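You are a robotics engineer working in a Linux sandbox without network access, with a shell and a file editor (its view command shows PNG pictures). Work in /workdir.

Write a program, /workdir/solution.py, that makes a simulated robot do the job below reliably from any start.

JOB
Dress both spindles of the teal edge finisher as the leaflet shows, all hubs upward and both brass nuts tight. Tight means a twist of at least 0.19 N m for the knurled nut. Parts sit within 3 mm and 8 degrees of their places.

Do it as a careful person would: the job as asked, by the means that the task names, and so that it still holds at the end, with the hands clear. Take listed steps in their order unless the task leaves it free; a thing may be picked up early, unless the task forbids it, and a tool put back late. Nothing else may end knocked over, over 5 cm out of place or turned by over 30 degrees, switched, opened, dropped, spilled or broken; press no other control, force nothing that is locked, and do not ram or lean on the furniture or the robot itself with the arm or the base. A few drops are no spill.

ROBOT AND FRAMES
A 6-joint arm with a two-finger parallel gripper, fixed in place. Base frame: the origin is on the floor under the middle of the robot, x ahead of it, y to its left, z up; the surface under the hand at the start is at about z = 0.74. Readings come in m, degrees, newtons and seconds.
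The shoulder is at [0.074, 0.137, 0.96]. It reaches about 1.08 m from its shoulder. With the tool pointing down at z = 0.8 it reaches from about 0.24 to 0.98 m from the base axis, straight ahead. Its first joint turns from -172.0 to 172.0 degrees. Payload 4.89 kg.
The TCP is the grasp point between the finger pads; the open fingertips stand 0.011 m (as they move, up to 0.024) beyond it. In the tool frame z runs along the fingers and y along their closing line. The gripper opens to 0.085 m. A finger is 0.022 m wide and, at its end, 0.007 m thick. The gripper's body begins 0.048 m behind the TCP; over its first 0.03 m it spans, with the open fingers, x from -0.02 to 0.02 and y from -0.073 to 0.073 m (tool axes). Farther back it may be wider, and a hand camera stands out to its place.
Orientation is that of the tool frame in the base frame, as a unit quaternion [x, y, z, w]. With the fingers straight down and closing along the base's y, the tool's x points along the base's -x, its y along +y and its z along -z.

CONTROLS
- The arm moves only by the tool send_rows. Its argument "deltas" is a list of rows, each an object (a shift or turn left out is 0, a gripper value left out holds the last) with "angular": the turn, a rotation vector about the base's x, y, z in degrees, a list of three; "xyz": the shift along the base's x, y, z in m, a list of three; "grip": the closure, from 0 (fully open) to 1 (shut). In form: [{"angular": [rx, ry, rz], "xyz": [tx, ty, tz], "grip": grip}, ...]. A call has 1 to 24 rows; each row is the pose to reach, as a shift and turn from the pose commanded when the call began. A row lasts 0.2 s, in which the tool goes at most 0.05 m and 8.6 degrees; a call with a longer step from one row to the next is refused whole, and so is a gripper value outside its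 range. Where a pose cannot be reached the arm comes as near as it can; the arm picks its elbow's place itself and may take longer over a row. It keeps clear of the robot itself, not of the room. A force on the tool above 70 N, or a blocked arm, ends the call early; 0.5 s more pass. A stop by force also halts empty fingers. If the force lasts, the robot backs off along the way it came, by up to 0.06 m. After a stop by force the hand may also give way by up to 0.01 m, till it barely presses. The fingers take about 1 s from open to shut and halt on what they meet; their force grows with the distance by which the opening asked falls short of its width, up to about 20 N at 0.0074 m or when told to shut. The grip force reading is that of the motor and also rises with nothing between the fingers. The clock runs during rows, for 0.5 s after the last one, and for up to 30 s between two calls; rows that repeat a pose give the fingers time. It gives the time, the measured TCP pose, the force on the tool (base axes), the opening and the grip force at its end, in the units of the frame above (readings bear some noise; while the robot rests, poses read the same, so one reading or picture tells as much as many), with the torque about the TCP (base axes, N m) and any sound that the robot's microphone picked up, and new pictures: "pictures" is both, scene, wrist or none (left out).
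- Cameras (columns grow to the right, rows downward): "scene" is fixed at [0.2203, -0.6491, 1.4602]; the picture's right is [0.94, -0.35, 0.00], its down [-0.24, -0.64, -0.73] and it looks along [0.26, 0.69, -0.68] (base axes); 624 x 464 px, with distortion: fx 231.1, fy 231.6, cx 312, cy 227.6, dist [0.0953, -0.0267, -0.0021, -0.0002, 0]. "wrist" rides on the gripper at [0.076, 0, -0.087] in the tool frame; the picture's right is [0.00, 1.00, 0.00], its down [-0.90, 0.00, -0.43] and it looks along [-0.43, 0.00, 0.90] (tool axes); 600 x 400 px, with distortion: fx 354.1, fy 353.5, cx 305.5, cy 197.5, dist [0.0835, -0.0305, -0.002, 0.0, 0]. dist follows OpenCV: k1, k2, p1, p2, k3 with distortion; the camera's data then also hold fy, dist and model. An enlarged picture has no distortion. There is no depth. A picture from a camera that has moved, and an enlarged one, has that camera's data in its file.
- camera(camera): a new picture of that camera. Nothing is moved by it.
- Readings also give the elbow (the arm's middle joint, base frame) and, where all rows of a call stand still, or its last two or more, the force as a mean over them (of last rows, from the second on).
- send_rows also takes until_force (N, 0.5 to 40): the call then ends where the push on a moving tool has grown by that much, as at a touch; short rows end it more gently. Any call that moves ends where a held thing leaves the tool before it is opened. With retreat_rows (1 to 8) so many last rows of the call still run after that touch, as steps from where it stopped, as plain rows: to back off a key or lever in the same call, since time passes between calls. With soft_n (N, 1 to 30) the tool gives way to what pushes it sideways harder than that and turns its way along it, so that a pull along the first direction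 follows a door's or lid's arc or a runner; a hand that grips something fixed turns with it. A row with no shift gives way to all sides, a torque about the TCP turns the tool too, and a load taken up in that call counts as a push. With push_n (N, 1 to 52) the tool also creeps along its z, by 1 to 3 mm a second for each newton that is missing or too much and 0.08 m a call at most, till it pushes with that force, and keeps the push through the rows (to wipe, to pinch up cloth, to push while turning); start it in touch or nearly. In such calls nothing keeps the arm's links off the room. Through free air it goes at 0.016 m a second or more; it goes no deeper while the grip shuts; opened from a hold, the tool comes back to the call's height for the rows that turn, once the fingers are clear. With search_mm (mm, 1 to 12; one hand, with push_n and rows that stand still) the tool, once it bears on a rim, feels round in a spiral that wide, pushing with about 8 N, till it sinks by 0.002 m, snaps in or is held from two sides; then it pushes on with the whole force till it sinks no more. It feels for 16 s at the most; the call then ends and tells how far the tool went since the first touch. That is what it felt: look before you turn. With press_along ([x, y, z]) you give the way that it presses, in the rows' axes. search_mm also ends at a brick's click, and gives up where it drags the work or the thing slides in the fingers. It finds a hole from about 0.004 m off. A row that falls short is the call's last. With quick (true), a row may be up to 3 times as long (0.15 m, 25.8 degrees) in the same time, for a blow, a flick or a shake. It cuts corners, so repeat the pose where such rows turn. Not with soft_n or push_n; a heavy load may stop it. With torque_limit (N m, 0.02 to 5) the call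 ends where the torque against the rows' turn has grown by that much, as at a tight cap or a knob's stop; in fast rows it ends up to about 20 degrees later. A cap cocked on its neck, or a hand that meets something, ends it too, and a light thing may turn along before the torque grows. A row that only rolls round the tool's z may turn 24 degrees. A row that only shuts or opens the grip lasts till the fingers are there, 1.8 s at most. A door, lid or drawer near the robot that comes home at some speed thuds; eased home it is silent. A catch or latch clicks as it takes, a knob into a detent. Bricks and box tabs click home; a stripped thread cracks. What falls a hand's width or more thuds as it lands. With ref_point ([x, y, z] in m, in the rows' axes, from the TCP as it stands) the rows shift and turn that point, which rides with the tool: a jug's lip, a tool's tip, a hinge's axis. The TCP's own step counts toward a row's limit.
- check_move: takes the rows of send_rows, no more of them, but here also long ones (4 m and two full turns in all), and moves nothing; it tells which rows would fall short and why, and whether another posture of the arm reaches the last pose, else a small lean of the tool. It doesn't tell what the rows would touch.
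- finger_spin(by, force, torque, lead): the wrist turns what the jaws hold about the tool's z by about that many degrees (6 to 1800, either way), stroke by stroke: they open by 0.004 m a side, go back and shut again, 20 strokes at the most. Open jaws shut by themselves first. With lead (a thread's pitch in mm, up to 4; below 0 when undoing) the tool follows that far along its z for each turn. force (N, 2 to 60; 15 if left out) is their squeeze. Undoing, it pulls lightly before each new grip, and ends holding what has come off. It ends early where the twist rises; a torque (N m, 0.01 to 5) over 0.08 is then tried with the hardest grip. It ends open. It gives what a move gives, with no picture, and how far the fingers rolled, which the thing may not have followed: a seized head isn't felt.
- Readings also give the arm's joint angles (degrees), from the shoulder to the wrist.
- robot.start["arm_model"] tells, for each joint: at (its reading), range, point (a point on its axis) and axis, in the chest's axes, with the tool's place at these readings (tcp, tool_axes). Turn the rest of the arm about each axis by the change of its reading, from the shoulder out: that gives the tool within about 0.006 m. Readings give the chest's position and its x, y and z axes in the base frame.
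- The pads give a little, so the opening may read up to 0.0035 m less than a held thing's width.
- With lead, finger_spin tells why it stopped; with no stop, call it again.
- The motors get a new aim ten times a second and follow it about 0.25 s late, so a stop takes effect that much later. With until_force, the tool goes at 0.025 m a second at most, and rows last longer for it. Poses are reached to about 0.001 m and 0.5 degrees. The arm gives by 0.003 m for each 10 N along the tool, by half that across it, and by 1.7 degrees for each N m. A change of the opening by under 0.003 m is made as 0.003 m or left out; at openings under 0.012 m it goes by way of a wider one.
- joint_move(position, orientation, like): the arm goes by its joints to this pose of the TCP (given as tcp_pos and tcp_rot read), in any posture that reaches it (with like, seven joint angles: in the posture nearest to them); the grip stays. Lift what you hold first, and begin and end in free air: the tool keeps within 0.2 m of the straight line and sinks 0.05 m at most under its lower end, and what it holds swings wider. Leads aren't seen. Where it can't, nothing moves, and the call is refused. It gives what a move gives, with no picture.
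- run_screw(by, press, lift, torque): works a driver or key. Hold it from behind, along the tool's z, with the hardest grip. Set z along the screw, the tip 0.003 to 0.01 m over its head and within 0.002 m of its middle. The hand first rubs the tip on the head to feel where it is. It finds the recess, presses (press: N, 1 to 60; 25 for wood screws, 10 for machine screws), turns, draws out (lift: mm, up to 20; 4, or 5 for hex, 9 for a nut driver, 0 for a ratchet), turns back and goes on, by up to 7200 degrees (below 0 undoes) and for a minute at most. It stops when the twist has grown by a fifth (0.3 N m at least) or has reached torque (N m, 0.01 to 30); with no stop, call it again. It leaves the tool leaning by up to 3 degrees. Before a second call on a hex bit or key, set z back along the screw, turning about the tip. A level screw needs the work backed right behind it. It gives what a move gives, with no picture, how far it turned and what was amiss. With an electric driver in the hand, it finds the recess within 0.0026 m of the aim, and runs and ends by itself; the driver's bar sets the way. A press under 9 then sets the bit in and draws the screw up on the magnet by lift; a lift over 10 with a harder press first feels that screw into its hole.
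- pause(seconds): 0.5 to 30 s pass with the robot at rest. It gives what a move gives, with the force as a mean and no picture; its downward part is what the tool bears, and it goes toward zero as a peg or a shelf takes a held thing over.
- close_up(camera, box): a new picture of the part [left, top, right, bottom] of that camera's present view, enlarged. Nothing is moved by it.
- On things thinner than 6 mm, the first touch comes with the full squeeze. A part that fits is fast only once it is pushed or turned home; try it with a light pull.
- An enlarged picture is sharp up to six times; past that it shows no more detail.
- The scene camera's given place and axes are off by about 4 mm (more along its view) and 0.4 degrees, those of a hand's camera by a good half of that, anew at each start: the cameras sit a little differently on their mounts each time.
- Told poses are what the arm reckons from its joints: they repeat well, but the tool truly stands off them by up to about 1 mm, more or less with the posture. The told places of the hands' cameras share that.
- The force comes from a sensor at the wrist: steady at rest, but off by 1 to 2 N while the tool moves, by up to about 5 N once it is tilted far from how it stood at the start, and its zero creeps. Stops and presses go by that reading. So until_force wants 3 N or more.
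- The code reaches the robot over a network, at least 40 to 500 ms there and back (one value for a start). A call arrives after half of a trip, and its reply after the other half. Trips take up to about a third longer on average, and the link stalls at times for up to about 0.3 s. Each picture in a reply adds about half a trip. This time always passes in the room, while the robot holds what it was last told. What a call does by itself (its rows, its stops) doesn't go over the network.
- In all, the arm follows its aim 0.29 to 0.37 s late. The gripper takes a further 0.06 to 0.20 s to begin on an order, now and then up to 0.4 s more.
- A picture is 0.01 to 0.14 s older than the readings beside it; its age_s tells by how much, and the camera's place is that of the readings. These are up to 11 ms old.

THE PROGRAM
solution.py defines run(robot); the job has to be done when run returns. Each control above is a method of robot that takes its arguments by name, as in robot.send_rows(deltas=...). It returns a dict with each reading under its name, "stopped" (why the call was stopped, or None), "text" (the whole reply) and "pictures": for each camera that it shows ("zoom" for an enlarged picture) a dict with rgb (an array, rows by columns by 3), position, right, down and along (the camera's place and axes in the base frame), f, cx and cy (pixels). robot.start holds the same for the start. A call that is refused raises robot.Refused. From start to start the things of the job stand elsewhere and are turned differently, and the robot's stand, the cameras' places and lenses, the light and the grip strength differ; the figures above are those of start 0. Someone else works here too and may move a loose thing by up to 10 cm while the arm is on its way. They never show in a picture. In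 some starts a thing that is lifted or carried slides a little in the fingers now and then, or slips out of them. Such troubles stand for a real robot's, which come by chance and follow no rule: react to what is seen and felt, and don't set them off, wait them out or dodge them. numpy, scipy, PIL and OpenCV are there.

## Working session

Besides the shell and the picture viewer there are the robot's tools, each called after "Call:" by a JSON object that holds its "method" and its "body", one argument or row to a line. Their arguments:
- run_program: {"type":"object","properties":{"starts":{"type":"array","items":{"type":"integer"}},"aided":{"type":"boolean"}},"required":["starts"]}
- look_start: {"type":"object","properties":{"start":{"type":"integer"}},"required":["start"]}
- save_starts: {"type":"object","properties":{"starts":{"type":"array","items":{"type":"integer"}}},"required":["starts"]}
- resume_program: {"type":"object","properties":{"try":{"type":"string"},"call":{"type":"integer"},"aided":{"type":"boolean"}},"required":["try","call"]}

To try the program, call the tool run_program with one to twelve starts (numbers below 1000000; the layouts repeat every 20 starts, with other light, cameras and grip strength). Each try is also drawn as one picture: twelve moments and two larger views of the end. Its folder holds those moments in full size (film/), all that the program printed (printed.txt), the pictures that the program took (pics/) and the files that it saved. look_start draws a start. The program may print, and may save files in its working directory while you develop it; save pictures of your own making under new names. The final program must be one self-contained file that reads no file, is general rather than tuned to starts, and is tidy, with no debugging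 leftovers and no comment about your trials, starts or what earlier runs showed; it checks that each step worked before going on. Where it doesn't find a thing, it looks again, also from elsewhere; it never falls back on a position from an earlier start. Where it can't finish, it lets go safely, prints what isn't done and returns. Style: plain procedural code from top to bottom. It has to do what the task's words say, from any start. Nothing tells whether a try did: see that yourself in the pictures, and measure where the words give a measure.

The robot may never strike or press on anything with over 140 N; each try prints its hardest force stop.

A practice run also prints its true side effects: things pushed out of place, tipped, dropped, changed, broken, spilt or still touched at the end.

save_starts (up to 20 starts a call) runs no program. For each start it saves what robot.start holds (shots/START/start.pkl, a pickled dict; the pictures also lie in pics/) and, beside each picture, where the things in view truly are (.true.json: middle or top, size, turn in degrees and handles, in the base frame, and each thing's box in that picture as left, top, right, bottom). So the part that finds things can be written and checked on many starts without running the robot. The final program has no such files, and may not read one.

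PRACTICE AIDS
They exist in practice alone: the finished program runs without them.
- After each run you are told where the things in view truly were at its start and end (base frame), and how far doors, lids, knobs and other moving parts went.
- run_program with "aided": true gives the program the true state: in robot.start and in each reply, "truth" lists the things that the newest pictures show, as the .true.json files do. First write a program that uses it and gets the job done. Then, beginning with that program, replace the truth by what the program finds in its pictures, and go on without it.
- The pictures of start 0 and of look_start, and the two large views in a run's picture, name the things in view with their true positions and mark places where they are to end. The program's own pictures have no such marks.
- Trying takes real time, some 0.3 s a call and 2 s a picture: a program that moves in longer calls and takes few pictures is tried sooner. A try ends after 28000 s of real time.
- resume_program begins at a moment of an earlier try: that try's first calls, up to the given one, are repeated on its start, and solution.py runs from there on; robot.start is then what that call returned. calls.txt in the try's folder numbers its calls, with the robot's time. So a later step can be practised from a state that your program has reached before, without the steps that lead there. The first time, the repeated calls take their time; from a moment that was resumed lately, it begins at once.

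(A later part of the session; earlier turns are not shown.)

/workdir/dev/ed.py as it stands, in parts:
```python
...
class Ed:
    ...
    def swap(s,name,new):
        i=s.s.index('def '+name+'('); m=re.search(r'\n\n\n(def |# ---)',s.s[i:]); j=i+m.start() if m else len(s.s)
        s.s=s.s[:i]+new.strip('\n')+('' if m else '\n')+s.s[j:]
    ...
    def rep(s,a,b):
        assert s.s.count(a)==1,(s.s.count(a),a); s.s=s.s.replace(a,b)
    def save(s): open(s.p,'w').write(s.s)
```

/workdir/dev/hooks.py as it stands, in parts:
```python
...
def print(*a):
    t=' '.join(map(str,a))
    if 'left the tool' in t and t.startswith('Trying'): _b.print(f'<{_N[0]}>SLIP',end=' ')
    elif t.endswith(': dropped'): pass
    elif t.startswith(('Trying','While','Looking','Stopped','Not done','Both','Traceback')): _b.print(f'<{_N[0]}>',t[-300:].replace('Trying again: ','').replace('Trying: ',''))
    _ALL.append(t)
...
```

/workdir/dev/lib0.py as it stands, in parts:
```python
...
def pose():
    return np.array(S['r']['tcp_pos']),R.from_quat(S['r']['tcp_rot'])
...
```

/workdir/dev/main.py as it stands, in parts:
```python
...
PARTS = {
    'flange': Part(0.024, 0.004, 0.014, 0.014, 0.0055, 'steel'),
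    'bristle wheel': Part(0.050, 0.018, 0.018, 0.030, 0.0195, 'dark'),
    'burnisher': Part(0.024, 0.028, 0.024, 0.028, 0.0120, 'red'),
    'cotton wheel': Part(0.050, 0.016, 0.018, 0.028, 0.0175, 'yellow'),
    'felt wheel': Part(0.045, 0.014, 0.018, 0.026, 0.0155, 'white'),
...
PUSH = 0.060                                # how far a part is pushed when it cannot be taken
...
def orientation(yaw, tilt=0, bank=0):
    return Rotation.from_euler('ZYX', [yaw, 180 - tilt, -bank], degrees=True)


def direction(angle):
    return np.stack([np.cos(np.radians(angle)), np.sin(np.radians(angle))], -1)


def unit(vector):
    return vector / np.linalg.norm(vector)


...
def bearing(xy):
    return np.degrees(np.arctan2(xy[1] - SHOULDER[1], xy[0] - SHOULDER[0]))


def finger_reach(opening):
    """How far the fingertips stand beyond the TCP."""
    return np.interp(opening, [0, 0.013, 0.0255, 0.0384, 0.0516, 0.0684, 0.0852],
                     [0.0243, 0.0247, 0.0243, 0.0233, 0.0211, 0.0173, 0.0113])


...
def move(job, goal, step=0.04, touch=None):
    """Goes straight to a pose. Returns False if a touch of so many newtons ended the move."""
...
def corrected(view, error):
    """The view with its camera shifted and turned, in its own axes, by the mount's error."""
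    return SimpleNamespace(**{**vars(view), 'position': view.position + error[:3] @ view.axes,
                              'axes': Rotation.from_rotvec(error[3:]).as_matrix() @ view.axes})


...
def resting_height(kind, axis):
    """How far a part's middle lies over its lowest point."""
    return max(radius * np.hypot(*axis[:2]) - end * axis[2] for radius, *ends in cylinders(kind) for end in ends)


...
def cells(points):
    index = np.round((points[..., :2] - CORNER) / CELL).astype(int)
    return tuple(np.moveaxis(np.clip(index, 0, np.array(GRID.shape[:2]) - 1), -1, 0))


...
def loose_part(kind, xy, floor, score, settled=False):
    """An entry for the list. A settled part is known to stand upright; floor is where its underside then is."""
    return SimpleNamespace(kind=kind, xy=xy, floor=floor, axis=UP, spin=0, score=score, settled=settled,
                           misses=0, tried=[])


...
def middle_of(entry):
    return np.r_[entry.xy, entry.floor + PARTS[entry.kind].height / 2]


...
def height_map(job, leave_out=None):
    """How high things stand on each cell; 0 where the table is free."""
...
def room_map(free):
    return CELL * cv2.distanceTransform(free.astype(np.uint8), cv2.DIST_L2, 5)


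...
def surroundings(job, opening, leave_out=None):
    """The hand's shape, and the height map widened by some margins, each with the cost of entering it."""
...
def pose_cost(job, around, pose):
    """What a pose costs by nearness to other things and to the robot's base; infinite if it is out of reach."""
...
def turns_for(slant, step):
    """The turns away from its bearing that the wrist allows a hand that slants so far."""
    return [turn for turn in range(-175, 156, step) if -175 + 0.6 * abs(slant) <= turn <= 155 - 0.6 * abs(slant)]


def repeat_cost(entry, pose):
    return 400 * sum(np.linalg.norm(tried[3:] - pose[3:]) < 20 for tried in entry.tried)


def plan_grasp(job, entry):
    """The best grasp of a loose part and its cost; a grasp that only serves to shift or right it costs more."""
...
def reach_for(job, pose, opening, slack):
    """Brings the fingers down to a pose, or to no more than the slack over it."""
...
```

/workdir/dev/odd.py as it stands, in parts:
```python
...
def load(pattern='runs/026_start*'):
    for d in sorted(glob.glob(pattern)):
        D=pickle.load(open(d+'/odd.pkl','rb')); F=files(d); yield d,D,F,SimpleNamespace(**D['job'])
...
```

```bash
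cd /workdir; sed -n 820,1210p dev/main.py
```

```text
        return False
    if axis[2] < 0 and len(cylinders(entry.kind)) == 1:
        axis = -axis
    entry.xy, entry.axis = middle[:2], axis if np.hypot(*axis[:2]) > 0.09 else np.sign(axis[2]) * UP
    entry.floor = max(middle[2], job.table + resting_height(entry.kind, entry.axis)) - part.height / 2
    return True


def look_at(job, entry):
    """Looks closely at a listed part and renews its entry. Returns whether it is there."""
    entry.misses += 1
    job.carry = HIGH if on_tip(job, entry) else CARRY
    travel(job, pulled_into_reach(pose_at(entry.xy, job.table + job.carry, bearing(entry.xy))))
    set_opening(job, FULL_OPENING)
    list_parts(job, [colour_chart(job, wide_picture(job))])
    found = any(entry is other for other in job.loose) and (
        entry.settled and measure_flat(job, entry, 0.009) or measure_fallen(job, entry))
    entry.misses -= found
    return found


def find_part(job, kind):
    """Returns the entry of a loose part of this kind, freshly measured."""
    sweeps = 0
    for _ in range(16):
        entry = max((entry for entry in job.loose if entry.kind == kind), key=trust, default=None)
        if entry and trust(entry) > 0.2:
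            if look_at(job, entry):
                return entry
        elif sweeps < 3:
            look_around(job, kind, sweeps)
            sweeps += 1
    raise Missing(f'no {kind} is to be seen')


def pad_pose(point, depth, width, yaw, tilt, lean=0):
    """The pose that has a point between the pads, so far over their lowest corner along an axis with that lean."""
    edge = 1 if tilt >= lean else -1
    inset = np.interp(abs(tilt - lean), [10, 20, 39, 45, 62], [0.011, 0.0055, 0.0025, 0.0025, -0.004])
    in_tool = [0.011 * edge, 0, finger_reach(width)] + orientation(0, tilt - lean).inv().apply([edge * inset, 0, depth])
    return np.r_[point - orientation(yaw, tilt).apply(in_tool), yaw, tilt, 0]


def side_grasp(kind, middle, axis, yaw, tilt):
    """A grasp across the hub or, if a small part is far from upright, across its whole width; and its cost."""
    part, lean = PARTS[kind], np.degrees(np.arctan2(-axis[:2] @ direction(yaw), axis[2]))
    relative = wrap(tilt - lean, 360)
    if axis[2] < 0.8 and 'wheel' not in kind:
        point = middle + axis * np.mean(cylinders(kind)[0][1:])
        depth = min(point[2] - middle[2] + resting_height(kind, axis) - 0.002, 0.012)
        width, slack, pose = 2 * part.radius, 0.004, pad_pose(point, depth, 2 * part.radius, yaw, tilt)
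    elif abs(relative) < 47:
        width, slack = 2 * part.hub, min(part.height - part.grip - 0.005, 0.008)
        pose = pad_pose(middle, part.height / 2 - part.grip, width, yaw, tilt, lean)
    else:
        return None
    rest = np.clip(relative, min(TILTS), max(TILTS))
    left = abs(relative - rest)
    if left > 64:  # it would not topple upright, so it is only shifted
        rest, left = tilt, 200
    cost = 0 if tilt == lean == 0 else 100 + abs(tilt) + 2 * left
    return cost, Grasp(pose, width, width + 0.012, slack, np.zeros(2), (rest, 0), left == 0)


def edge_grasp(kind, middle, axis, yaw, bank):
    """A grasp with one finger under the rim of a wheel that lies hub down, for turning it over; and its cost."""
    part, inward = PARTS[kind], direction(yaw + np.copysign(90, bank))
    outward = unit(np.cross(axis, np.cross(axis, np.r_[inward, 0])))
    corner = middle + axis * cylinders(kind)[0][2] + part.radius * outward - np.r_[0.007 * inward, 0.0105]
    if corner[2] < middle[2] - resting_height(kind, axis):
        return None
    in_tool = [0, -np.copysign(PINCH_OPENING / 2 + 0.007, bank), finger_reach(PINCH_OPENING)]
    pose = np.r_[corner - orientation(yaw, 0, bank).apply(in_tool), yaw, 0, bank]
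    return 200, Grasp(pose, part.disc, PINCH_OPENING, 0.004, 0.011 * inward, (0, -bank), False)


def turns_for(slant, step):
    """The turns away from its bearing that the wrist allows a hand that slants so far."""
    return [turn for turn in range(-175, 156, step) if -175 + 0.6 * abs(slant) <= turn <= 155 - 0.6 * abs(slant)]


def repeat_cost(entry, pose):
    return 400 * sum(np.linalg.norm(tried[3:] - pose[3:]) < 20 for tried in entry.tried)


def plan_grasp(job, entry):
    """The best grasp of a loose part and its cost; a grasp that only serves to shift or right it costs more."""
    middle, ahead, options = middle_of(entry), bearing(entry.xy), []
    by_edge = 'wheel' in entry.kind and entry.axis[2] < -0.3
    for slant in (-PINCH_BANK, PINCH_BANK) if by_edge else TILTS:
        for turn in turns_for(slant, 5):
            across = abs(entry.axis[:2] @ direction(ahead + turn + (0 if by_edge else 90)))
            if across < 0.15:
                plan = (edge_grasp if by_edge else side_grasp)(entry.kind, middle, entry.axis, ahead + turn, slant)
                if plan:
                    cost, grasp = plan
                    cost += 0.1 * abs(turn) + 100 * across + repeat_cost(entry, grasp.pose)
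                    options.append((cost, grasp.pose, grasp))
    if not options:
        return np.inf, None
    cost, _, grasp = least_crowded(job, options, options[0][2].opening, leave_out=entry.xy)
    return cost, grasp


def reach_for(job, pose, opening, slack):
    """Brings the fingers down to a pose, or to no more than the slack over it."""
    travel(job, pose)
    set_opening(job, opening)
    move(job, pose, step=0.005, touch=5)
    if job.pose[2] - pose[2] > slack:
        raise Setback('the hand met something on its way down')


def lift(job, entry, grasp):
    """Closes the fingers on a part and raises it; higher if it is a wheel that hangs aslant."""
    set_opening(job, 0)
    if not holds(job, grasp.width):
        raise Setback(f'the fingers did not close on the {entry.kind}')
    job.held = SimpleNamespace(
        kind=entry.kind, grasp=grasp, middle=job.rotation.inv().apply(middle_of(entry) - job.pose[:3]),
        drop=job.reading['tcp_pos'][2] - entry.floor, spin=entry.spin - job.pose[3])
    job.loose = [other for other in job.loose if other is not entry and np.linalg.norm(other.xy - entry.xy) > 0.025]
    job.carry = HIGH if 'wheel' in entry.kind and entry.axis[2] < 0.9 else CARRY
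    rise(job)


def plan_push(job, entry):
    """The best push of a part towards more room: its cost, the pose where it begins and the hand's shift."""
    part, middle, plans = PARTS[entry.kind], middle_of(entry), []
    level = middle[2] - min(resting_height(entry.kind, entry.axis) - 0.002, 0.012)
    room, around = room_map(height_map(job, entry.xy) < level), surroundings(job, 0, entry.xy)
    finisher = (job.spindles['left'] + job.spindles['right']) / 2
    corners = [(x, y, finger_reach(0)) for x in (-0.011, 0.011) for y in (-0.007, 0.007)]
    for way in direction(job.facing + np.arange(0, 360, 15)):
        goal = entry.xy + PUSH * way
        cramped = (2000 * max(0.1 - room[cells(goal)], 0) - 1000 * np.linalg.norm(goal - finisher)
                   + 2000 * (room[cells(goal)] < min(part.radius, room[cells(entry.xy)]) - 0.002))
        for tilt, bank in product((0, 10, 25), (-30, 0, 30)):
            for turn in turns_for(tilt, 10):
                angles = bearing(entry.xy) + turn, tilt, bank
                tips = orientation(*angles).apply(corners)
                gap = 0.015 + 1.6 * max(-tips.mean(0)[:2] @ way, 0)
                start = np.r_[entry.xy - (part.radius + gap) * way - tips.mean(0)[:2], level - tips[:, 2].min(), angles]
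                shift = np.r_[(PUSH + gap - 0.01) * way, 0, 0, 0, 0]
                cost = cramped + 0.1 * abs(turn) + tilt + abs(bank) + repeat_cost(entry, start)
                plans.append((cost + max(pose_cost(job, around, start + share * shift) for share in (0, 0.5, 1)),
                              start, shift))
    return min(plans, key=lambda plan: plan[0])


def push_clear(job, entry):
    """Pushes a part a little way with the shut fingers."""
    cost, start, shift = plan_push(job, entry)
    if cost == np.inf:
        entry.misses += 1
        return
    entry.tried.append(start)
    reach_for(job, start, 0, 0.008)
    move(job, job.pose + shift, step=0.005, touch=8)
    entry.xy, entry.tried = entry.xy + job.pose[:2] - start[:2], []


def pick_up(job, entry):
    """Takes a freshly measured part. Returns whether it is held upright, ready for a spindle."""
    cost, grasp = plan_grasp(job, entry)
    entry.settled = False
    if cost + 400 * len(entry.tried) > 1400:
        push_clear(job, entry)
        raise Setback(f'the {entry.kind} could not be taken where it lay')
    entry.tried.append(grasp.pose)
    reach_for(job, grasp.pose, grasp.opening, grasp.slack)
    ready, slide = entry.axis[2] == 1 and grasp.pose[4] == 0, grasp.slide
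    if ready:
        if not measure_flat(job, entry, 0.005):
            raise Setback(f'the {entry.kind} is not between the fingers')
        slide = entry.xy - job.reading['tcp_pos'][:2]
    move(job, job.pose + np.r_[slide, 0, 0, 0, 0], step=0.005)
    lift(job, entry, grasp)
    return ready


def let_go(job, by=0.013):
    set_opening(job, job.reading['gripper_width'] + by)
    job.held, job.carry = None, CARRY


def put_down(job):
    """Sets the held part on a free spot of the table, as nearly upright as the hand can turn it."""
    held, part, options = job.held, PARTS[job.held.kind], []
    rise(job)
    for rank, spot in enumerate(free_spots(job)):
        for turn in range(-120, 121, 30):
            angles = bearing(spot) + turn, *held.grasp.rest
            place = np.r_[spot, job.table + part.height / 2] - orientation(*angles).apply(held.middle)
            options.append((10 * rank + 0.1 * abs(turn), np.r_[place, angles], spot))
    cost, pose, spot = least_crowded(job, options, held.grasp.opening)
    if cost == np.inf:
        raise Setback(f'there is no room for the {held.kind}')
    travel(job, pose)
    move_to_height(job, pose[2] + 0.07, step=0.02)
    if move_to_height(job, pose[2] - 0.015, step=0.003, touch=4):
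        raise Setback(f'the {held.kind} did not come to rest on the table')
    let_go(job, FULL_OPENING if pose[5] else 0.013)
    job.loose.append(loose_part(held.kind, spot, job.table, score=1.0, settled=held.grasp.level))
    rise(job)


def take_upright(job, kind):
    """Shifts and rights a part until it can be taken from straight above."""
    for _ in range(6):
        if pick_up(job, find_part(job, kind)):
            return
        put_down(job)
    raise Setback(f'the {kind} cannot be taken upright')


def gets_shut_in(job, entry, kind, side):
    """Whether a part that is needed later would be hard to get at with this kind of part on that spindle."""
    later = SimpleNamespace(**{**vars(job), 'dressed': {**job.dressed, side: [*job.dressed[side], kind]}})
    return (any(entry.kind == wanted for wanted, _ in job.to_do[1:]) and trust(entry) > 0.6
            and np.linalg.norm(entry.xy - job.spindles[side]) < 0.2
            and plan_grasp(later, entry)[0] > max(plan_grasp(job, entry)[0] + 20, 200))


def make_room(job, kind, side):
    """Moves the loose parts aside that the next step would shut in."""
    for _ in range(8):
        entry = next((entry for entry in job.loose if gets_shut_in(job, entry, kind, side)), None)
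        if entry is None:
            return
        if look_at(job, entry):
            pick_up(job, entry)
            put_down(job)


# ---------------------------------------------------------------- dressing a spindle

def seat_height(job, side):
    return job.table + FIRST_SEAT + sum(PARTS[kind].height for kind in job.dressed[side])


def measure_held(job):
    """The top face of the part in the fingers."""
    kind = job.held.kind
    top = np.array(job.reading['tcp_pos']) + [0, 0, PARTS[kind].height - job.held.drop]
    view = close_view(job, top, 0.02)
    face, match = best_outline(view, bore(kind), 0.008, [
        np.r_[top - [0, 0, sag], job.pose[3], pitch, 0] for sag in (0, 0.005) for pitch in (0, -8, 8)])
    face, share = fit_outline(view, bore(kind), face, rise_by=0.004, pitch_by=8)
    if match < 0.4 or share < 0.6:
        raise Setback(f'the {kind} does not sit well in the fingers')
    return face


def line_up(job, side, offset):
    """Brings the held part level over a spindle, with its bore turned that far from the hexagon's likely turn."""
    held, spindle, aim = job.held, job.spindles[side], job.facing + offset
    yaw = bearing(spindle)
    if held.kind != 'nut':
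        yaw += wrap(aim - held.spin - yaw, 60)
    move(job, pose_at(spindle, job.table + CARRY, yaw, job.pose[4]))
    for _ in range(4):
        face = measure_held(job)
        held.drop, held.spin = job.reading['tcp_pos'][2] - face[2] + PARTS[held.kind].height, face[5]
        turn = 0 if held.kind == 'nut' else wrap(aim - face[3] - face[5], 60)
        lean = face[4] if abs(face[4]) > 1.5 else 0
        move(job, job.pose + np.r_[spindle - face[:2], 0, turn, lean, 0])
        if abs(turn) < 2 and lean == 0:
            return
    raise Setback(f'the {held.kind} keeps shifting in the fingers')


def slide_on(job, side):
    """Lowers the held part down a spindle and lets go; where it is held up, lifts it and lines it up anew."""
    held, tip = job.held, job.table + TIP[side]
    if held.kind == 'nut':
        rest, engaged = tip - NUT_LEAD_IN, tip - NUT_LEAD_IN + 0.002
    else:
        rest, engaged = seat_height(job, side), tip - THREAD - 0.004
    for offset in (0, 0, 10, -10, 20, -20, 30):
        line_up(job, side, offset)
        move_to_height(job, max(rest + held.drop - 0.004, tip - PALM + 0.003), step=0.003, touch=7)
        if job.pose[2] - held.drop < engaged:
            let_go(job)
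            return
        rise(job)
    raise Setback(f'the {held.kind} does not go on the spindle')


def tighten(job, side):
    """Runs the nut between the open fingers down its spindle until it is tight."""
    move(job, pose_at(job.spindles[side], job.pose[2], job.pose[3]))
    for _ in range(6):
        job.reading = job.robot.finger_spin(by=1080, lead=NUT_PITCH, torque=NUT_TWIST, force=20)
        take_over_pose(job)
        stopped = job.reading['stopped'] or ''
        slipped_at = re.search(r'at about ([\d.]+) N m', stopped)
        if 'rose to the torque' in stopped or slipped_at and float(slipped_at[1]) > 0.21:
            return
        if stopped and not slipped_at:
            raise Setback(stopped)
    raise Setback('the nut does not come tight')


def height_on_spindle(job, kind, side):
    """Looks at a spindle. Returns the height of this part's underside there, or None if it is not on it."""
    part, spindle, seat, tip = PARTS[kind], job.spindles[side], seat_height(job, side), job.table + TIP[side]
    travel(job, pose_at(spindle - 0.03 * direction(bearing(spindle)), tip, bearing(spindle)))
    set_opening(job, FULL_OPENING)
    view = close_view(job, np.r_[spindle, (seat + tip) / 2 + part.height], 0.05)
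    outline = bore(kind) if kind == 'nut' else circle(part.hub - 0.0002)
    face, match = best_outline(view, outline, 0.0005, [
        np.r_[spindle, level + part.height, 0, 0, 0] for level in np.arange(seat - 0.002, tip + 0.002, 0.001)])
    _, green, blue = np.median(sample(view, in_room(face, circle(0.011).points)[None])[0], 0)
    if match < 0.33 or kind == 'nut' and blue > 0.6 * green:
        return None
    return face[2] - part.height


def free_hand(job):
    """Leaves the hand empty and raised. Returns whether a part has to be looked for."""
    for attempt in range(5):
        try:
            held, job.reading = job.held, job.robot.pause(seconds=0.5)
            if held and holds(job, held.grasp.width):
                if attempt < 3:
                    put_down(job)
                    return False
                move_to_height(job, job.table, step=0.003, touch=4)  # onto whatever lies below
            let_go(job)
            rise(job)
            return held is not None
        except Setback as setback:
            print('While backing off:', setback)
    raise Setback('the hand cannot be freed')


def dress(job, kind, side):
    """Fits one part, and looks at the spindle after each attempt."""
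    part, spindle, height, searches = PARTS[kind], job.spindles[side], None, 0
    for _ in range(15):
        done = lost = False
        try:
            if height is None:
                make_room(job, kind, side)
                take_upright(job, kind)
                slide_on(job, side)
            else:
                _, grasp = side_grasp(kind, np.r_[spindle, height + part.height / 2], UP, bearing(spindle), 0)
                reach_for(job, grasp.pose, grasp.opening, grasp.slack)
                if kind != 'nut':
                    lift(job, loose_part(kind, spindle, height, 0), grasp)
                    slide_on(job, side)
            if kind == 'nut':
                tighten(job, side)
            rise(job)
            done = True
        except (Setback, job.robot.Refused) as setback:
            print('Trying again:', setback)
            searches += isinstance(setback, Missing)
            lost = free_hand(job)
        height = height_on_spindle(job, kind, side)
        if height is not None and height < seat_height(job, side) + 0.0015 and (done or kind != 'nut'):
            job.dressed[side].append(kind)
            return
        if height is None and searches == 2:
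            break
        if height is None and (lost or done):
            look_around(job, kind, 0)
    raise Setback(f'the {kind} could not be fitted on the {side} spindle')


def run(robot):
    job = SimpleNamespace(robot=robot, reading=robot.start, table=0.74, camera_error=np.zeros(6), held=None,
                          carry=CARRY, first_pictures=None, leaflet=np.zeros(GRID.shape[:2], np.uint8), loose=[],
                          to_do=list(STEPS), dressed={'left': [], 'right': []})
    take_over_pose(job)
    job.camera = as_view(robot.start['pictures']['wrist'])
    job.camera.position = job.rotation.inv().apply(job.camera.position - job.pose[:3])
    job.camera.axes = job.rotation.inv().apply(job.camera.axes)
    try:
        get_bearings(job)
        while job.to_do:
            dress(job, *job.to_do[0])
            job.to_do.pop(0)
        move_to_height(job, job.table + HIGH)
        print('Both spindles are dressed and both nuts are tight.')
    except (Setback, robot.Refused) as setback:
        print('Stopped:', setback)
        print('Not done:', ', '.join(f'{kind} ({side})' for kind, side in job.to_do))
```

```bash
cd /workdir; cat dev/t20.py; cat dev/hooks.py; cat dev/resume.py; cat dev/ed.py; cat dev/exp11.py
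```

```text
import sys,glob,pickle,time; sys.path.insert(0,'dev')
from main import *
from multiprocessing import Pool
f=sorted(glob.glob('runs/037_start2939/job_*.pkl'),key=lambda f:int(f.split('_')[-1][:-4]))[-1]
def work(c):
    cv2.setNumThreads(1)
    job=SimpleNamespace(**pickle.load(open(f,'rb'))); kind,dx,dy=c
    e=loose_part(kind,job.spindles['right']+[dx,dy],job.table,0.9); job.loose=[e]; out=f'{kind} ({dx:.3f},{dy:.3f})'; t=time.time()
    for i in range(5):
        c=plan_grasp(job,e)[0]
        if c<1400: return out+f' grasp {c:.0f} [{time.time()-t:.0f}s]'
        c,s,sh=plan_push(job,e); around=surroundings(job,0,e.xy); pc=max(pose_cost(job,around,s+k*sh) for k in np.linspace(0,1,7))
        e.xy=e.xy+PUSH*unit(sh[:2]); d=e.xy-job.spindles['right']
        out+=f' >({d[0]:.3f},{d[1]:.3f}) t{s[3]-bearing(s):.0f}/{s[4]:.0f}/{s[5]:.0f} c{pc:.0f}'
    return out+' STUCK'
if __name__=='__main__':
    C=[('nut',dx,dy) for dx in (0.078,0.09,0.104,0.12) for dy in (-0.05,-0.02,0.01,0.04,0.075,0.15)]+[('nut',-0.078,0),('nut',-0.078,0.07),('nut',0.03,-0.082),('nut',0.03,0.232),('spacer',0.074,0.0)]
    for r in Pool(2).map(work,C,1): print(r)


# ---- development hooks
import time as _time, pickle as _pickle, traceback as _tb
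_N=[0]; _TRUTH=[None]; _ALL=[]
import builtins as _b
def print(*a):
    t=' '.join(map(str,a))
    if 'left the tool' in t and t.startswith('Trying'): _b.print(f'<{_N[0]}>SLIP',end=' ')
    elif t.endswith(': dropped'): pass
    elif t.startswith(('Trying','While','Looking','Stopped','Not done','Both','Traceback')): _b.print(f'<{_N[0]}>',t[-300:].replace('Trying again: ','').replace('Trying: ',''))
    _ALL.append(t)
def _f(v):
    if isinstance(v,np.ndarray): return str(np.round(v,4).tolist())
    if isinstance(v,(float,np.floating)): return f'{v:.4f}'
    if isinstance(v,(tuple,list)): return '('+', '.join(_f(x) for x in v)+')'
    if isinstance(v,SimpleNamespace): return '{'+', '.join(f'{k}={_f(x)}' for k,x in vars(v).items() if k in('kind','xy','score','floor','drop','spin','axis','settled','misses'))+'}'
    return str(v)
def _trace(name,args=True):
    g=globals()[name]
    def w(*a,**k):
        r=g(*a,**k)
        print(f'  [{_N[0]}] {name}',_f([x for x in a if isinstance(x,str)]) if args else '','->',_f(r))
        return r
    globals()[name]=w
for _n in ('fit_outline','plan_grasp','free_spots','height_on_spindle','measure_held','find_part'): _trace(_n)
_trace('best_outline'); _trace('measure_flat'); _trace('measure_fallen'); _trace('fit_pose')
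class _Robot:
    def __init__(s,r): s.r=r; s.start=r.start; s.Refused=r.Refused
    def __getattr__(s,n):
        def call(**k):
            _N[0]+=1
            r=getattr(s.r,n)(**k)
            if r.get('truth') and n in('camera','close_up'):
                _TRUTH[0]=r['truth']
                if n=='close_up': print(f'  [{_N[0]}] truth',[(t['name'],t['centre'],t['yaw'],t['tilt']) for t in r['truth'] if 'centre' in t and t['name']!='leaflet'][:4])
            if n=='finger_spin': print(f'  [{_N[0]}] spin',' | '.join(l for l in r['text'].split('\n') if not l.startswith(('joint','elbow','chest','tcp_rot'))))
            elif n=='send_rows' and (r['stopped'] or r.get('sound') or 'until_force' in k or 'grip' in k['deltas'][0]):
                print(f"  [{_N[0]}] t={r['t']} p={r['tcp_pos']} F={r['contact_force']} T={r['wrist_torque']} w={r['gripper_width']} g={r['grasp_force']}",(r['stopped'] or '').replace("the force on the tool changed by as much as was asked; the commanded pose now lies on the row's line, as far along as the tool got",'TOUCH'),r.get('sound') or '')
            return r
        return call
_dress=dress
def dress(job,kind,side):
    _pickle.dump({k:v for k,v in vars(job).items() if k not in('robot','camera','reading','first_pictures')},open(f'job_{_N[0]}.pkl','wb'))
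    print('=====',kind,side,'t',job.reading['t'],'call',_N[0]); return _dress(job,kind,side)
_gb=get_bearings
def get_bearings(job):
    _gb(job)
    print('table',_f(job.table),'spindles',_f(list(job.spindles.values())),'facing',_f(job.facing),'err',_f(job.camera_error),'bounds',_f(job.bounds))
    for e in job.loose: print('   ',_f(e))
    _pickle.dump({k:v for k,v in vars(job).items() if k not in('robot','camera','reading','first_pictures')},open('job.pkl','wb'))
_run=run
def run(robot):
    try: _run(_Robot(robot))
    except Exception: print(_tb.format_exc())
    open('log.txt','w').write('\n'.join(_ALL))

def run(robot):
    R=_Robot(robot)
    job=SimpleNamespace(**_pickle.load(open(_JOB,'rb'))); job.robot=R; job.reading=robot.start; job.held=None; job.carry=CARRY
    try:
        take_over_pose(job)
        job.camera=as_view(R.camera(camera='wrist')['pictures']['wrist'])
        job.camera.position = job.rotation.inv().apply(job.camera.position - job.pose[:3]); job.camera.axes = job.rotation.inv().apply(job.camera.axes)
        import json,glob
        def pic(f):
            c=json.load(open(f.replace('.png','.json'))); c['rgb']=cv2.imread(f)[:,:,::-1].copy(); return c
        job.first_pictures=[pic(f) for f in sorted(glob.glob(_JOB.rsplit('/',1)[0]+'/pics/0??_wrist.png'))[1:10]]
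        _prepare(job)
        for _ in range(_STEPS):
            dress(job,*job.to_do[0]); job.to_do.pop(0)
    except Exception: print(_tb.format_exc())
    open('log.txt','w').write('\n'.join(_ALL))
import re
class Ed:
    def __init__(s,p='/workdir/dev/main.py'): s.p=p; s.s=open(p).read()
    def swap(s,name,new):
        i=s.s.index('def '+name+'('); m=re.search(r'\n\n\n(def |# ---)',s.s[i:]); j=i+m.start() if m else len(s.s)
        s.s=s.s[:i]+new.strip('\n')+('' if m else '\n')+s.s[j:]
    def drop(s,name):
        i=s.s.index('def '+name+'('); m=re.search(r'\n\n\n(def |# ---)',s.s[i:]); s.s=s.s[:i]+s.s[i+m.start()+3:]
    def rep(s,a,b):
        assert s.s.count(a)==1,(s.s.count(a),a); s.s=s.s.replace(a,b)
    def save(s): open(s.p,'w').write(s.s)

_rng=[None]; _dropped={}
_slide=slide_on
def slide_on(job,side):
    kind=job.held.kind; key=(kind,side); rng=_rng[0]; P=PARTS[kind]
    if key in _dropped or kind not in _KINDS: return _slide(job,side)
    _dropped[key]=1; mid=(job.spindles['left']+job.spindles['right'])/2
    mode=rng.choice(_MODES)
    wheels=[e for e in job.loose if 'wheel' in e.kind and e.score>0.7 and in_reach(pose_at(e.xy,job.table+CARRY,0))]
    if mode=='wheel' and wheels:
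        xy=wheels[rng.integers(len(wheels))].xy+rng.uniform(0.035,0.05+P.radius*0.4)*direction(rng.uniform(0,360)); z=0.09
    elif mode=='spindle':
        xy=job.spindles[side]+rng.uniform(0,0.004)*direction(rng.uniform(0,360)); z=0.215
    else:
        s=rng.choice([0,0,0,1,2,3]); u=rng.uniform(-1,1); out=rng.uniform(0.1,0.5)*P.radius if mode!='top' else -rng.uniform(0.015,0.04)
        xy=mid+[(-0.06-out,0.13*u),(0.06+out,0.13*u),(0.05*u,-0.138-out),(0.05*u,0.138+out)][s]; z=0.225 if mode=='top' or rng.random()<0.4 or any('wheel' in k for k in job.dressed['left']) else 0.11
    travel(job,pulled_into_reach(pose_at(xy,job.table+CARRY,bearing(xy)+(-175 if xy[0]>mid[0]+0.03 and z<0.2 else 0))))
    move_to_height(job,job.table+z,step=0.005,touch=4)
    set_opening(job,job.reading['gripper_width']+0.013); job.robot.pause(seconds=2.0); rise(job); set_opening(job,FULL_OPENING)
    T=job.robot.camera(camera='wrist').get('truth') or []
    print('Trying: DROPPED',kind,mode,*[(*t['centre'],t['tilt']) for t in T if kind in t['name'] and np.linalg.norm(t['centre'][:2]-xy)<0.2])
    raise Setback('dropped')
_run2=run
def run(robot):
    _rng[0]=np.random.default_rng(int(abs(robot.start['tcp_pos'][0])*1e4)+_SEED); _run2(robot)
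```

```bash
cd /workdir; cat > dev/t21.py <<'E'
import sys,glob,pickle,time; sys.path.insert(0,'dev')
from main import *
from multiprocessing import Pool
f=sorted(glob.glob('runs/037_start2939/job_*.pkl'),key=lambda f:int(f.split('_')[-1][:-4]))[-1]
def work(c):
    cv2.setNumThreads(1)
    job=SimpleNamespace(**pickle.load(open(f,'rb'))); kind,dx,dy=c
    e=loose_part(kind,job.spindles['right']+[dx,dy],job.table,0.9); job.loose=[e]; out=f'{kind} ({dx:.3f},{dy:.3f})'
    part,middle=PARTS[kind],middle_of(e); level=job.table+0.002
    around=surroundings(job,0,e.xy); corners=[(x, y, finger_reach(0)) for x in (-0.011, 0.011) for y in (-0.007, 0.007)]
    res=[]
    for w in ((90,270) if abs(dx)>0.06 else (0,180)):
      way=direction(job.facing+w); side=direction(job.facing+w+90)
      for off in (-0.008,0,0.008):
        for tilt,bank in product((-40,-20,0,20,40,55),(-50,-25,0,25,50)):
            for turn in range(-170,156,15):
                angles=bearing(e.xy)+turn,tilt,bank
                tips=orientation(*angles).apply(corners)
                gap=0.015+1.6*max(-tips.mean(0)[:2]@way,0)
                start=np.r_[e.xy+off*side-(part.radius+gap)*way-tips.mean(0)[:2],level-tips[:,2].min(),angles]
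                shift=np.r_[(PUSH+gap-0.01)*way,0,0,0,0]
                c=pose_cost(job,around,start)
                if c<3000: c=max(c,*(pose_cost(job,around,start+s*shift) for s in (0.5,1)))
                res.append((round(float(c)),w,off,tilt,bank,turn))
    res.sort()
    return out+f' n<3000: {sum(r[0]<3000 for r in res)} '+str(res[:6])
if __name__=='__main__':
    C=[('nut',0.078,dy) for dy in (-0.05,0,0.04,0.075,0.15)]+[('nut',0.09,0),('nut',0.03,-0.082),('nut',0.03,0.232),('spacer',0.074,0.0),('nut',-0.078,0)]
    for r in Pool(2).map(work,C,1): print(r)
E
time python3 dev/t21.py
```

```text
multiprocessing.pool.RemoteTraceback: 
"""
Traceback (most recent call last):
  File "/workdir/dev/t21.py", line 24, in work
    res.append((round(float(c)),w,off,tilt,bank,turn))
                ~~~~~^^^^^^^^^^
OverflowError: cannot convert float infinity to integer
"""

The above exception was the direct cause of the following exception:

Traceback (most recent call last):
  File "/workdir/dev/t21.py", line 29, in <module>
    for r in Pool(2).map(work,C,1): print(r)
             ~~~~~~~~~~~^^^^^^^^^^
OverflowError: cannot convert float infinity to integer

real	0m0.838s
user	0m1.178s
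sys	0m0.150s
```

```bash
cd /workdir; sed -i 's/round(float(c))/round(min(float(c),1e5))/' dev/t21.py; time python3 dev/t21.py
```

```text
nut (0.078,-0.050) n<3000: 0 [(3385, 90, -0.008, -40, -50, -170), (3385, 90, -0.008, -40, -50, 40), (3385, 90, -0.008, -40, -25, -170), (3385, 90, -0.008, -40, -25, -155), (3385, 90, -0.008, -40, -25, -140), (3385, 90, -0.008, -40, -25, 70)]
nut (0.078,0.000) n<3000: 0 [(3385, 90, -0.008, -40, -50, -170), (3385, 90, -0.008, -40, -50, 40), (3385, 90, -0.008, -40, -25, -170), (3385, 90, -0.008, -40, -25, -155), (3385, 90, -0.008, -40, -25, -140), (3385, 90, -0.008, -40, -25, 55)]
nut (0.078,0.040) n<3000: 0 [(3385, 90, -0.008, -40, -50, -170), (3385, 90, -0.008, -40, -50, 25), (3385, 90, -0.008, -40, -50, 40), (3385, 90, -0.008, -40, -25, -170), (3385, 90, -0.008, -40, -25, -155), (3385, 90, -0.008, -40, -25, -140)]
nut (0.078,0.075) n<3000: 0 [(3385, 90, -0.008, -40, -50, -170), (3385, 90, -0.008, -40, -50, 25), (3385, 90, -0.008, -40, -50, 40), (3385, 90, -0.008, -40, -25, -170), (3385, 90, -0.008, -40, -25, -155), (3385, 90, -0.008, -40, -25, -140)]
nut (0.078,0.150) n<3000: 0 [(3385, 90, -0.008, -40, -50, -170), (3385, 90, -0.008, -40, -50, -155), (3385, 90, -0.008, -40, -50, 25), (3385, 90, -0.008, -40, -50, 40), (3385, 90, -0.008, -40, -25, -170), (3385, 90, -0.008, -40, -25, -155)]
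nut (0.090,0.000) n<3000: 0 [(3385, 90, -0.008, -40, -50, -170), (3385, 90, -0.008, -40, -50, 40), (3385, 90, -0.008, -40, -25, -170), (3385, 90, -0.008, -40, -25, -155), (3385, 90, -0.008, -40, -25, -140), (3385, 90, -0.008, -40, -25, 55)]
nut (0.030,-0.082) n<3000: 61 [(25, 0, -0.008, 55, 0, 85), (25, 180, 0.008, 55, -25, 100), (25, 180, 0.008, 55, 0, 85), (85, 0, -0.008, -40, -50, -170), (85, 0, -0.008, -40, -50, -155), (85, 0, -0.008, -40, -25, -140)]
nut (0.030,0.232) n<3000: 92 [(25, 0, 0.008, 55, 25, -110), (25, 0, 0.008, 55, 25, -95), (25, 180, -0.008, 55, 25, -95), (85, 0, 0.008, -40, -50, 25), (85, 0, 0.008, -40, -25, 55), (85, 0, 0.008, -40, 25, 145)]
spacer (0.074,0.000) n<3000: 0 [(3385, 90, -0.008, -40, -50, -170), (3385, 90, -0.008, -40, -50, 40), (3385, 90, -0.008, -40, -25, -170), (3385, 90, -0.008, -40, -25, -155), (3385, 90, -0.008, -40, -25, -140), (3385, 90, -0.008, -40, -25, 55)]
nut (-0.078,0.000) n<3000: 606 [(0, 90, 0.008, -20, -50, 100), (0, 90, 0.008, -20, -50, 115), (0, 90, 0.008, -20, 50, -80), (0, 90, 0.008, 0, -50, 100), (0, 90, 0.008, 0, 50, -80), (0, 90, 0.008, 20, -50, 100)]
real	0m5.404s
user	0m9.524s
sys	0m0.150s
```

```bash
cd /workdir; cat > /tmp/e.py <<'E'
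import sys; sys.path.insert(0,'dev')
from ed import Ed
e=Ed()
e.swap('plan_push','''
def plan_push(job, entry):
    """The best push of a part towards more room, as the pose where it begins and the hand's shift; or None."""
    part, middle, plans = PARTS[entry.kind], middle_of(entry), []
    level = middle[2] - min(resting_height(entry.kind, entry.axis) - 0.002, 0.012)
    room, around = room_map(height_map(job, entry.xy) < level), surroundings(job, 0, entry.xy)
    finisher = (job.spindles['left'] + job.spindles['right']) / 2
    corners = [(x, y, finger_reach(0)) for x in (-0.011, 0.011) for y in (-0.007, 0.007)]
    for heading, aside in product(job.facing + np.arange(0, 360, 15), (0, -0.008, 0.008)):
        way, contact = direction(heading), entry.xy + aside * direction(heading + 90)
        goal = entry.xy + PUSH * way
        cramped = (2000 * max(0.1 - room[cells(goal)], 0) - 1000 * np.linalg.norm(goal - finisher)
                   + 2000 * (room[cells(goal)] < min(part.radius, room[cells(entry.xy)]) - 0.002))
        for tilt, bank in product((0, 10, 25, 55), (-30, 0, 30)):
            for turn in turns_for(tilt, 15):
                angles = bearing(entry.xy) + turn, tilt, bank
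                tips = orientation(*angles).apply(corners)
                gap = 0.015 + 1.6 * max(-tips.mean(0)[:2] @ way, 0)
                start = np.r_[contact - (part.radius + gap) * way - tips.mean(0)[:2], level - tips[:, 2].min(), angles]
                shift = np.r_[(PUSH + gap - 0.01) * way, 0, 0, 0, 0]
                crowding = max(pose_cost(job, around, start + share * shift) for share in (0, 0.5, 1))
                if crowding < COLLISION:
                    awkward = 0.1 * abs(turn) + tilt + abs(bank) + 5000 * abs(aside) + repeat_cost(entry, start)
                    plans.append((cramped + crowding + awkward, start, shift))
    return min(plans, key=lambda plan: plan[0])[1:] if plans else None
''')
e.swap('push_clear','''
def push_clear(job, entry):
    """Pushes a part a little way with the shut fingers."""
    plan = plan_push(job, entry)
    if plan is None:
        entry.misses += 1
        return
    start, shift = plan
    entry.tried.append(start)
    reach_for(job, start, 0, 0.008)
    move(job, job.pose + shift, step=0.005, touch=8)
    entry.xy, entry.tried = entry.xy + job.pose[:2] - start[:2], []
''')
e.rep("in ((0.002, 3000), (0.005, 300)","in ((0.002, COLLISION), (0.005, 300)")
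e.rep("UP = np.array([0.0, 0.0, 1.0])\n","COLLISION = 3000                            # the cost of a pose at which the hand would meet something\nUP = np.array([0.0, 0.0, 1.0])\n")
e.save()
E
python3 /tmp/e.py
python3 - <<'E'
s=open('/workdir/dev/t20.py').read()
s=s.replace("c,s,sh=plan_push(job,e); around","p=plan_push(job,e)\n        if p is None: return out+f' NONE [{time.time()-t:.0f}s]'\n        s,sh=p; around")
open('/workdir/dev/t20.py','w').write(s)
E
time python3 dev/t20.py
```

```text
nut (0.078,-0.050) NONE [9s]
nut (0.078,-0.020) NONE [9s]
nut (0.078,0.010) NONE [10s]
nut (0.078,0.040) NONE [10s]
nut (0.078,0.075) NONE [10s]
nut (0.078,0.150) NONE [10s]
nut (0.090,-0.050) >(0.132,-0.008) t158/0/-30 c385 grasp 123 [9s]
nut (0.090,-0.020) NONE [10s]
nut (0.090,0.010) >(0.090,-0.050) t-163/10/30 c85 >(0.132,-0.008) t158/0/-30 c385 grasp 123 [15s]
nut (0.090,0.040) >(0.090,-0.020) t-163/10/30 c85 NONE [16s]
nut (0.090,0.075) grasp 86 [0s]
nut (0.090,0.150) grasp 102 [0s]
nut (0.104,-0.050) grasp 210 [0s]
nut (0.104,-0.020) >(0.104,-0.080) t-178/0/30 c85 grasp 122 [9s]
nut (0.104,0.010) >(0.104,-0.050) t-163/10/30 c10 grasp 210 [9s]
nut (0.104,0.040) grasp 86 [0s]
nut (0.104,0.075) grasp 10 [0s]
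nut (0.104,0.150) grasp 102 [0s]
nut (0.120,-0.050) grasp 123 [0s]
nut (0.120,-0.020) grasp 149 [0s]
nut (0.120,0.010) grasp 497 [0s]
nut (0.120,0.040) grasp 136 [0s]
nut (0.120,0.075) grasp 126 [0s]
nut (0.120,0.150) grasp 150 [0s]
nut (-0.078,0.000) grasp 226 [0s]
nut (-0.078,0.070) grasp 196 [0s]
nut (0.030,-0.082) >(-0.028,-0.097) t80/55/0 c25 grasp 138 [10s]
nut (0.030,0.232) >(-0.030,0.232) t-72/55/0 c85 grasp 538 [11s]
spacer (0.074,0.000) NONE [10s]
real	1m25.191s
user	2m39.161s
sys	0m0.497s
```

```bash
cd /workdir; cat > /tmp/e.py <<'E'
import sys; sys.path.insert(0,'dev')
from ed import Ed
e=Ed()
e.rep('''def pose_at(xy, z, yaw''','''def altered(record, **changes):
    return SimpleNamespace(**{**vars(record), **changes})


def pose_at(xy, z, yaw''')
e.rep('''    return SimpleNamespace(**{**vars(view), 'position': view.position + error[:3] @ view.axes,
                              'axes': Rotation.from_rotvec(error[3:]).as_matrix() @ view.axes})''',
'''    return altered(view, position=view.position + error[:3] @ view.axes,
                   axes=Rotation.from_rotvec(error[3:]).as_matrix() @ view.axes)''')
e.rep('''    camera = corrected(SimpleNamespace(**{
        **vars(job.camera), 'position': job.reading['tcp_pos'] + tool.apply(job.camera.position),
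        'axes': tool.apply(job.camera.axes)}), job.camera_error)''',
'''    camera = corrected(altered(job.camera, position=job.reading['tcp_pos'] + tool.apply(job.camera.position),
                               axes=tool.apply(job.camera.axes)), job.camera_error)''')
e.rep('''SimpleNamespace(**{**vars(job), 'dressed': {**job.dressed, side: [*job.dressed[side], kind]}})''','''altered(job, dressed={**job.dressed, side: [*job.dressed[side], kind]})''')
e.swap('plan_push','''
def push_goals(job, entry, level):
    """The ways to push a part, as (cost, heading, length); those that let it be taken, with room around, cost least."""
    rest = altered(job, loose=[other for other in job.loose if other is not entry])
    room, finisher = room_map(height_map(rest) < level), (job.spindles['left'] + job.spindles['right']) / 2
    needed, goals = min(PARTS[entry.kind].radius, room[cells(entry.xy)]) - 0.002, []
    for heading, length in product(job.facing + np.arange(0, 360, 15), (0.035, 0.06)):
        goal = entry.xy + length * direction(heading)
        if room[cells(goal)] > needed:
            cramped = 2000 * max(0.1 - room[cells(goal)], 0) - 1000 * np.linalg.norm(goal - finisher)
            goals.append((cramped + min(plan_grasp(rest, altered(entry, xy=goal, tried=[]))[0], 1400), heading, length))
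    return goals


def plan_push(job, entry):
    """The best push of a part, as the pose where it begins and the hand's shift; or None."""
    radius, around, plans = PARTS[entry.kind].radius, surroundings(job, 0, entry.xy), []
    level = middle_of(entry)[2] - min(resting_height(entry.kind, entry.axis) - 0.002, 0.012)
    corners = [(x, y, finger_reach(0)) for x in (-0.011, 0.011) for y in (-0.007, 0.007)]
    for (cost, heading, length), aside in product(push_goals(job, entry, level), (0, -0.008, 0.008)):
        way, target = direction(heading), entry.xy + aside * direction(heading + 90)
        for tilt, bank in product((0, 10, 25, 55), (-30, 0, 30)):
            for turn in turns_for(tilt, 15):
                angles = bearing(entry.xy) + turn, tilt, bank
                tips = orientation(*angles).apply(corners)
                gap = 0.015 + 1.6 * max(-tips.mean(0)[:2] @ way, 0)
                start = np.r_[target - (radius + gap) * way - tips.mean(0)[:2], level - tips[:, 2].min(), angles]
                shift = np.r_[(length + gap - 0.01) * way, 0, 0, 0, 0]
                crowding = max(pose_cost(job, around, start + share * shift) for share in (0, 0.5, 1))
                if crowding < COLLISION:
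                    awkward = 0.1 * abs(turn) + tilt + abs(bank) + 5000 * abs(aside) + repeat_cost(entry, start)
                    plans.append((cost + crowding + awkward, start, shift))
    return min(plans, key=lambda plan: plan[0])[1:] if plans else None
''')
e.rep("PUSH = 0.060                                # how far a part is pushed when it cannot be taken\n","")
e.save()
E
python3 /tmp/e.py
python3 - <<'E'
s=open('/workdir/dev/t20.py').read()
s=s.replace("e.xy=e.xy+PUSH*unit(sh[:2])","tips=orientation(*s[3:]).apply([0,0,finger_reach(0)]); gap=0.015+1.6*max(-tips[:2]@unit(sh[:2]),0); e.xy=e.xy+(np.linalg.norm(sh[:2])-gap+0.01)*unit(sh[:2])")
s=s.replace("for dx in (0.078,0.09,0.104,0.12)","for dx in (0.084,0.09,0.104)")
open('/workdir/dev/t20.py','w').write(s)
E
time python3 dev/t20.py
```

```text
nut (0.084,-0.050) >(0.084,-0.015) t8/10/30 c25 NONE [30s]
nut (0.084,-0.020) NONE [15s]
nut (0.084,0.010) >(0.075,-0.024) t-178/0/30 c25 NONE [30s]
nut (0.084,0.040) NONE [17s]
nut (0.084,0.075) >(0.084,0.040) t-177/0/0 c25 NONE [35s]
nut (0.084,0.150) >(0.084,0.185) t-173/0/0 c85 NONE [27s]
nut (0.090,-0.050) >(0.115,-0.025) t83/55/0 c385 grasp 210 [19s]
nut (0.090,-0.020) >(0.107,-0.050) t-178/0/30 c385 grasp 150 [17s]
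nut (0.090,0.010) >(0.090,0.070) t-158/10/30 c385 grasp 86 [18s]
nut (0.090,0.040) >(0.090,0.100) t-158/10/30 c85 grasp 42 [19s]
nut (0.090,0.075) grasp 86 [0s]
nut (0.090,0.150) grasp 102 [0s]
nut (0.104,-0.050) grasp 210 [0s]
nut (0.104,-0.020) >(0.121,-0.050) t-177/0/30 c25 grasp 123 [20s]
nut (0.104,0.010) >(0.104,0.070) t-158/10/30 c25 grasp 10 [20s]
nut (0.104,0.040) grasp 86 [0s]
nut (0.104,0.075) grasp 10 [0s]
nut (0.104,0.150) grasp 102 [0s]
nut (-0.078,0.000) grasp 226 [0s]
nut (-0.078,0.070) grasp 196 [0s]
nut (0.030,-0.082) >(-0.022,-0.112) t154/0/-30 c3385 grasp 34 [17s]
nut (0.030,0.232) >(-0.028,0.248) t-11/0/-30 c385 grasp 92 [16s]
spacer (0.074,0.000) NONE [16s]
real	2m46.763s
user	5m12.148s
sys	0m3.078s
```

```bash
cd /workdir; sed -i 's/for share in (0, 0.5, 1))/for share in np.linspace(0, 1, 4))/' dev/main.py; awk 'length>120' dev/main.py; ls runs | tail -20; ls runs/037_start2939 | head -30; sed -n 270,365p runs/036_start2939/calls.txt | cut -c1-150
```

```text
035_start1525
035_start1626
035_start1727
035_start1828
035_start1929
035_start2030
035_start2131
036_start2232
036_start2333
036_start2434
036_start2535
036_start2636
036_start2737
036_start2838
036_start2939
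036_start3040
036_start3147
036_start3248
036_start3351
037_start2939
calls.txt
film
film.png
job.pkl
job_126.pkl
job_148.pkl
job_170.pkl
job_192.pkl
job_235.pkl
job_257.pkl
job_282.pkl
job_42.pkl
job_64.pkl
log.txt
pics
printed.txt
solution.py
270 670.6 s send_rows
271 674.4 s send_rows
272 674.7 s close_up
273 676.2 s send_rows
274 677.8 s send_rows
275 680.5 s send_rows
276 682.9 s send_rows
277 683.2 s close_up
278 685.0 s send_rows
279 690.7 s send_rows
280 694.6 s send_rows
281 696.2 s send_rows
282 698.4 s send_rows
283 700.4 s send_rows
284 702.1 s send_rows
285 702.4 s close_up
286 706.0 s send_rows
287 707.2 s send_rows
288 707.5 s camera
289 708.3 s close_up
290 710.1 s send_rows
291 711.9 s send_rows
292 717.7 s send_rows
293 721.6 s send_rows
294 721.9 s close_up
295 723.5 s send_rows
296 725.2 s send_rows
297 728.0 s send_rows
298 730.1 s send_rows
299 730.4 s close_up
300 732.2 s send_rows
301 738.0 s send_rows
302 740.2 s send_rows
303 741.8 s send_rows
304 743.7 s send_rows
305 745.5 s send_rows
306 747.3 s send_rows
307 747.6 s close_up
308 751.8 s send_rows
309 753.0 s send_rows
310 753.2 s camera
311 754.0 s close_up
312 755.8 s send_rows
313 757.5 s send_rows
314 763.3 s send_rows
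315 767.7 s send_rows
316 768.0 s close_up
317 769.5 s send_rows
318 771.2 s send_rows
319 774.0 s send_rows
320 776.8 s send_rows
321 777.1 s close_up
322 778.8 s send_rows
323 784.6 s send_rows
324 786.0 s send_rows
325 788.0 s send_rows
326 789.8 s send_rows
327 791.2 s send_rows
328 793.2 s send_rows
329 793.4 s close_up
330 798.1 s send_rows
331 799.3 s send_rows
332 799.5 s camera
333 800.3 s close_up
334 802.0 s send_rows
335 803.8 s send_rows
336 809.6 s send_rows
337 814.0 s send_rows
338 814.3 s close_up
339 815.8 s send_rows
340 817.6 s send_rows
341 820.3 s send_rows
342 823.1 s send_rows
343 823.4 s close_up
344 825.0 s send_rows
345 830.1 s send_rows
346 831.5 s send_rows
347 832.8 s send_rows
348 904.0 s finger_spin
349 970.9 s finger_spin
350 1008.4 s finger_spin
351 1010.1 s send_rows
352 1011.5 s send_rows
353 1013.3 s send_rows
354 1013.6 s close_up
355 1015.9 s send_rows
356 1017.1 s send_rows
357 1017.4 s camera
358 1018.2 s close_up
359 1024.0 s send_rows
360 1026.3 s send_rows
361 1032.2 s send_rows
362 1036.5 s send_rows
363 1040.7 s send_rows
364 1042.0 s pause
365 1043.5 s send_rows
```

```bash
cd /workdir; python3 - <<'E'
import pickle
j=pickle.load(open('runs/037_start2939/job_282.pkl','rb')); print(j['to_do'],j['dressed'],j['spindles'],j['camera_error'])
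E
(cat dev/main.py dev/hooks.py dev/resume.py; printf "_JOB='/workdir/runs/037_start2939/job_282.pkl'; _STEPS=1\ndef _prepare(job):\n    job.loose=[]; look_around(job,'nut',0)\n") > solution.py
```

```text
[('nut', 'right')] {'left': ['flange', 'bristle wheel', 'burnisher', 'nut'], 'right': ['flange', 'cotton wheel', 'felt wheel', 'spacer']} {'left': array([ 0.81689602, -0.02632754]), 'right': array([ 0.81681072, -0.17630858])} [1.89775567e-03 5.36029215e-04 9.70896876e-05 5.40320739e-03
 9.53135134e-04 1.06408728e-03]
```

Call:
{"method": "resume_program", "body": {
  "try": "036_start2939",
  "call": 354
}}

```text
start 2939: the program ran to its end; ended at 1393 s after 75 calls; force stops 0; side effects: none; picture: runs/038_start2939/film.png
truly, at the start (base frame, m): steel flange middle [0.945, -0.049, 0.747], turned 116.0 degrees; bristle wheel middle [0.737, 0.096, 0.755], turned -112.0 degrees; grooved burnisher middle [0.748, 0.218, 0.754], turned 43.0 degrees; steel flange middle [0.678, -0.16, 0.747], turned 53.0 degrees; cotton wheel middle [0.837, -0.379, 0.754], turned 98.0 degrees; felt wheel middle [0.695, -0.328, 0.753], turned -145.0 degrees; spacer middle [0.71, -0.464, 0.746], turned 121.0 degrees; knurled nut middle [0.774, 0.365, 0.748], turned -145.0 degrees; knurled nut middle [0.921, -0.165, 0.748], turned 125.0 degrees
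truly, at the end (base frame, m): bristle wheel middle [0.817, -0.026, 0.831], turned -150.0 degrees; grooved burnisher middle [0.817, -0.026, 0.86], turned 30.0 degrees; cotton wheel middle [0.817, -0.176, 0.83], turned 90.0 degrees; felt wheel middle [0.817, -0.176, 0.857], turned -150.0 degrees; spacer middle [0.817, -0.175, 0.876], turned 150.0 degrees; knurled nut middle [0.817, -0.025, 0.882], turned -163.0 degrees; knurled nut middle [0.817, -0.175, 0.891], turned 134.0 degrees
<38> the nut could not be taken where it lay
```

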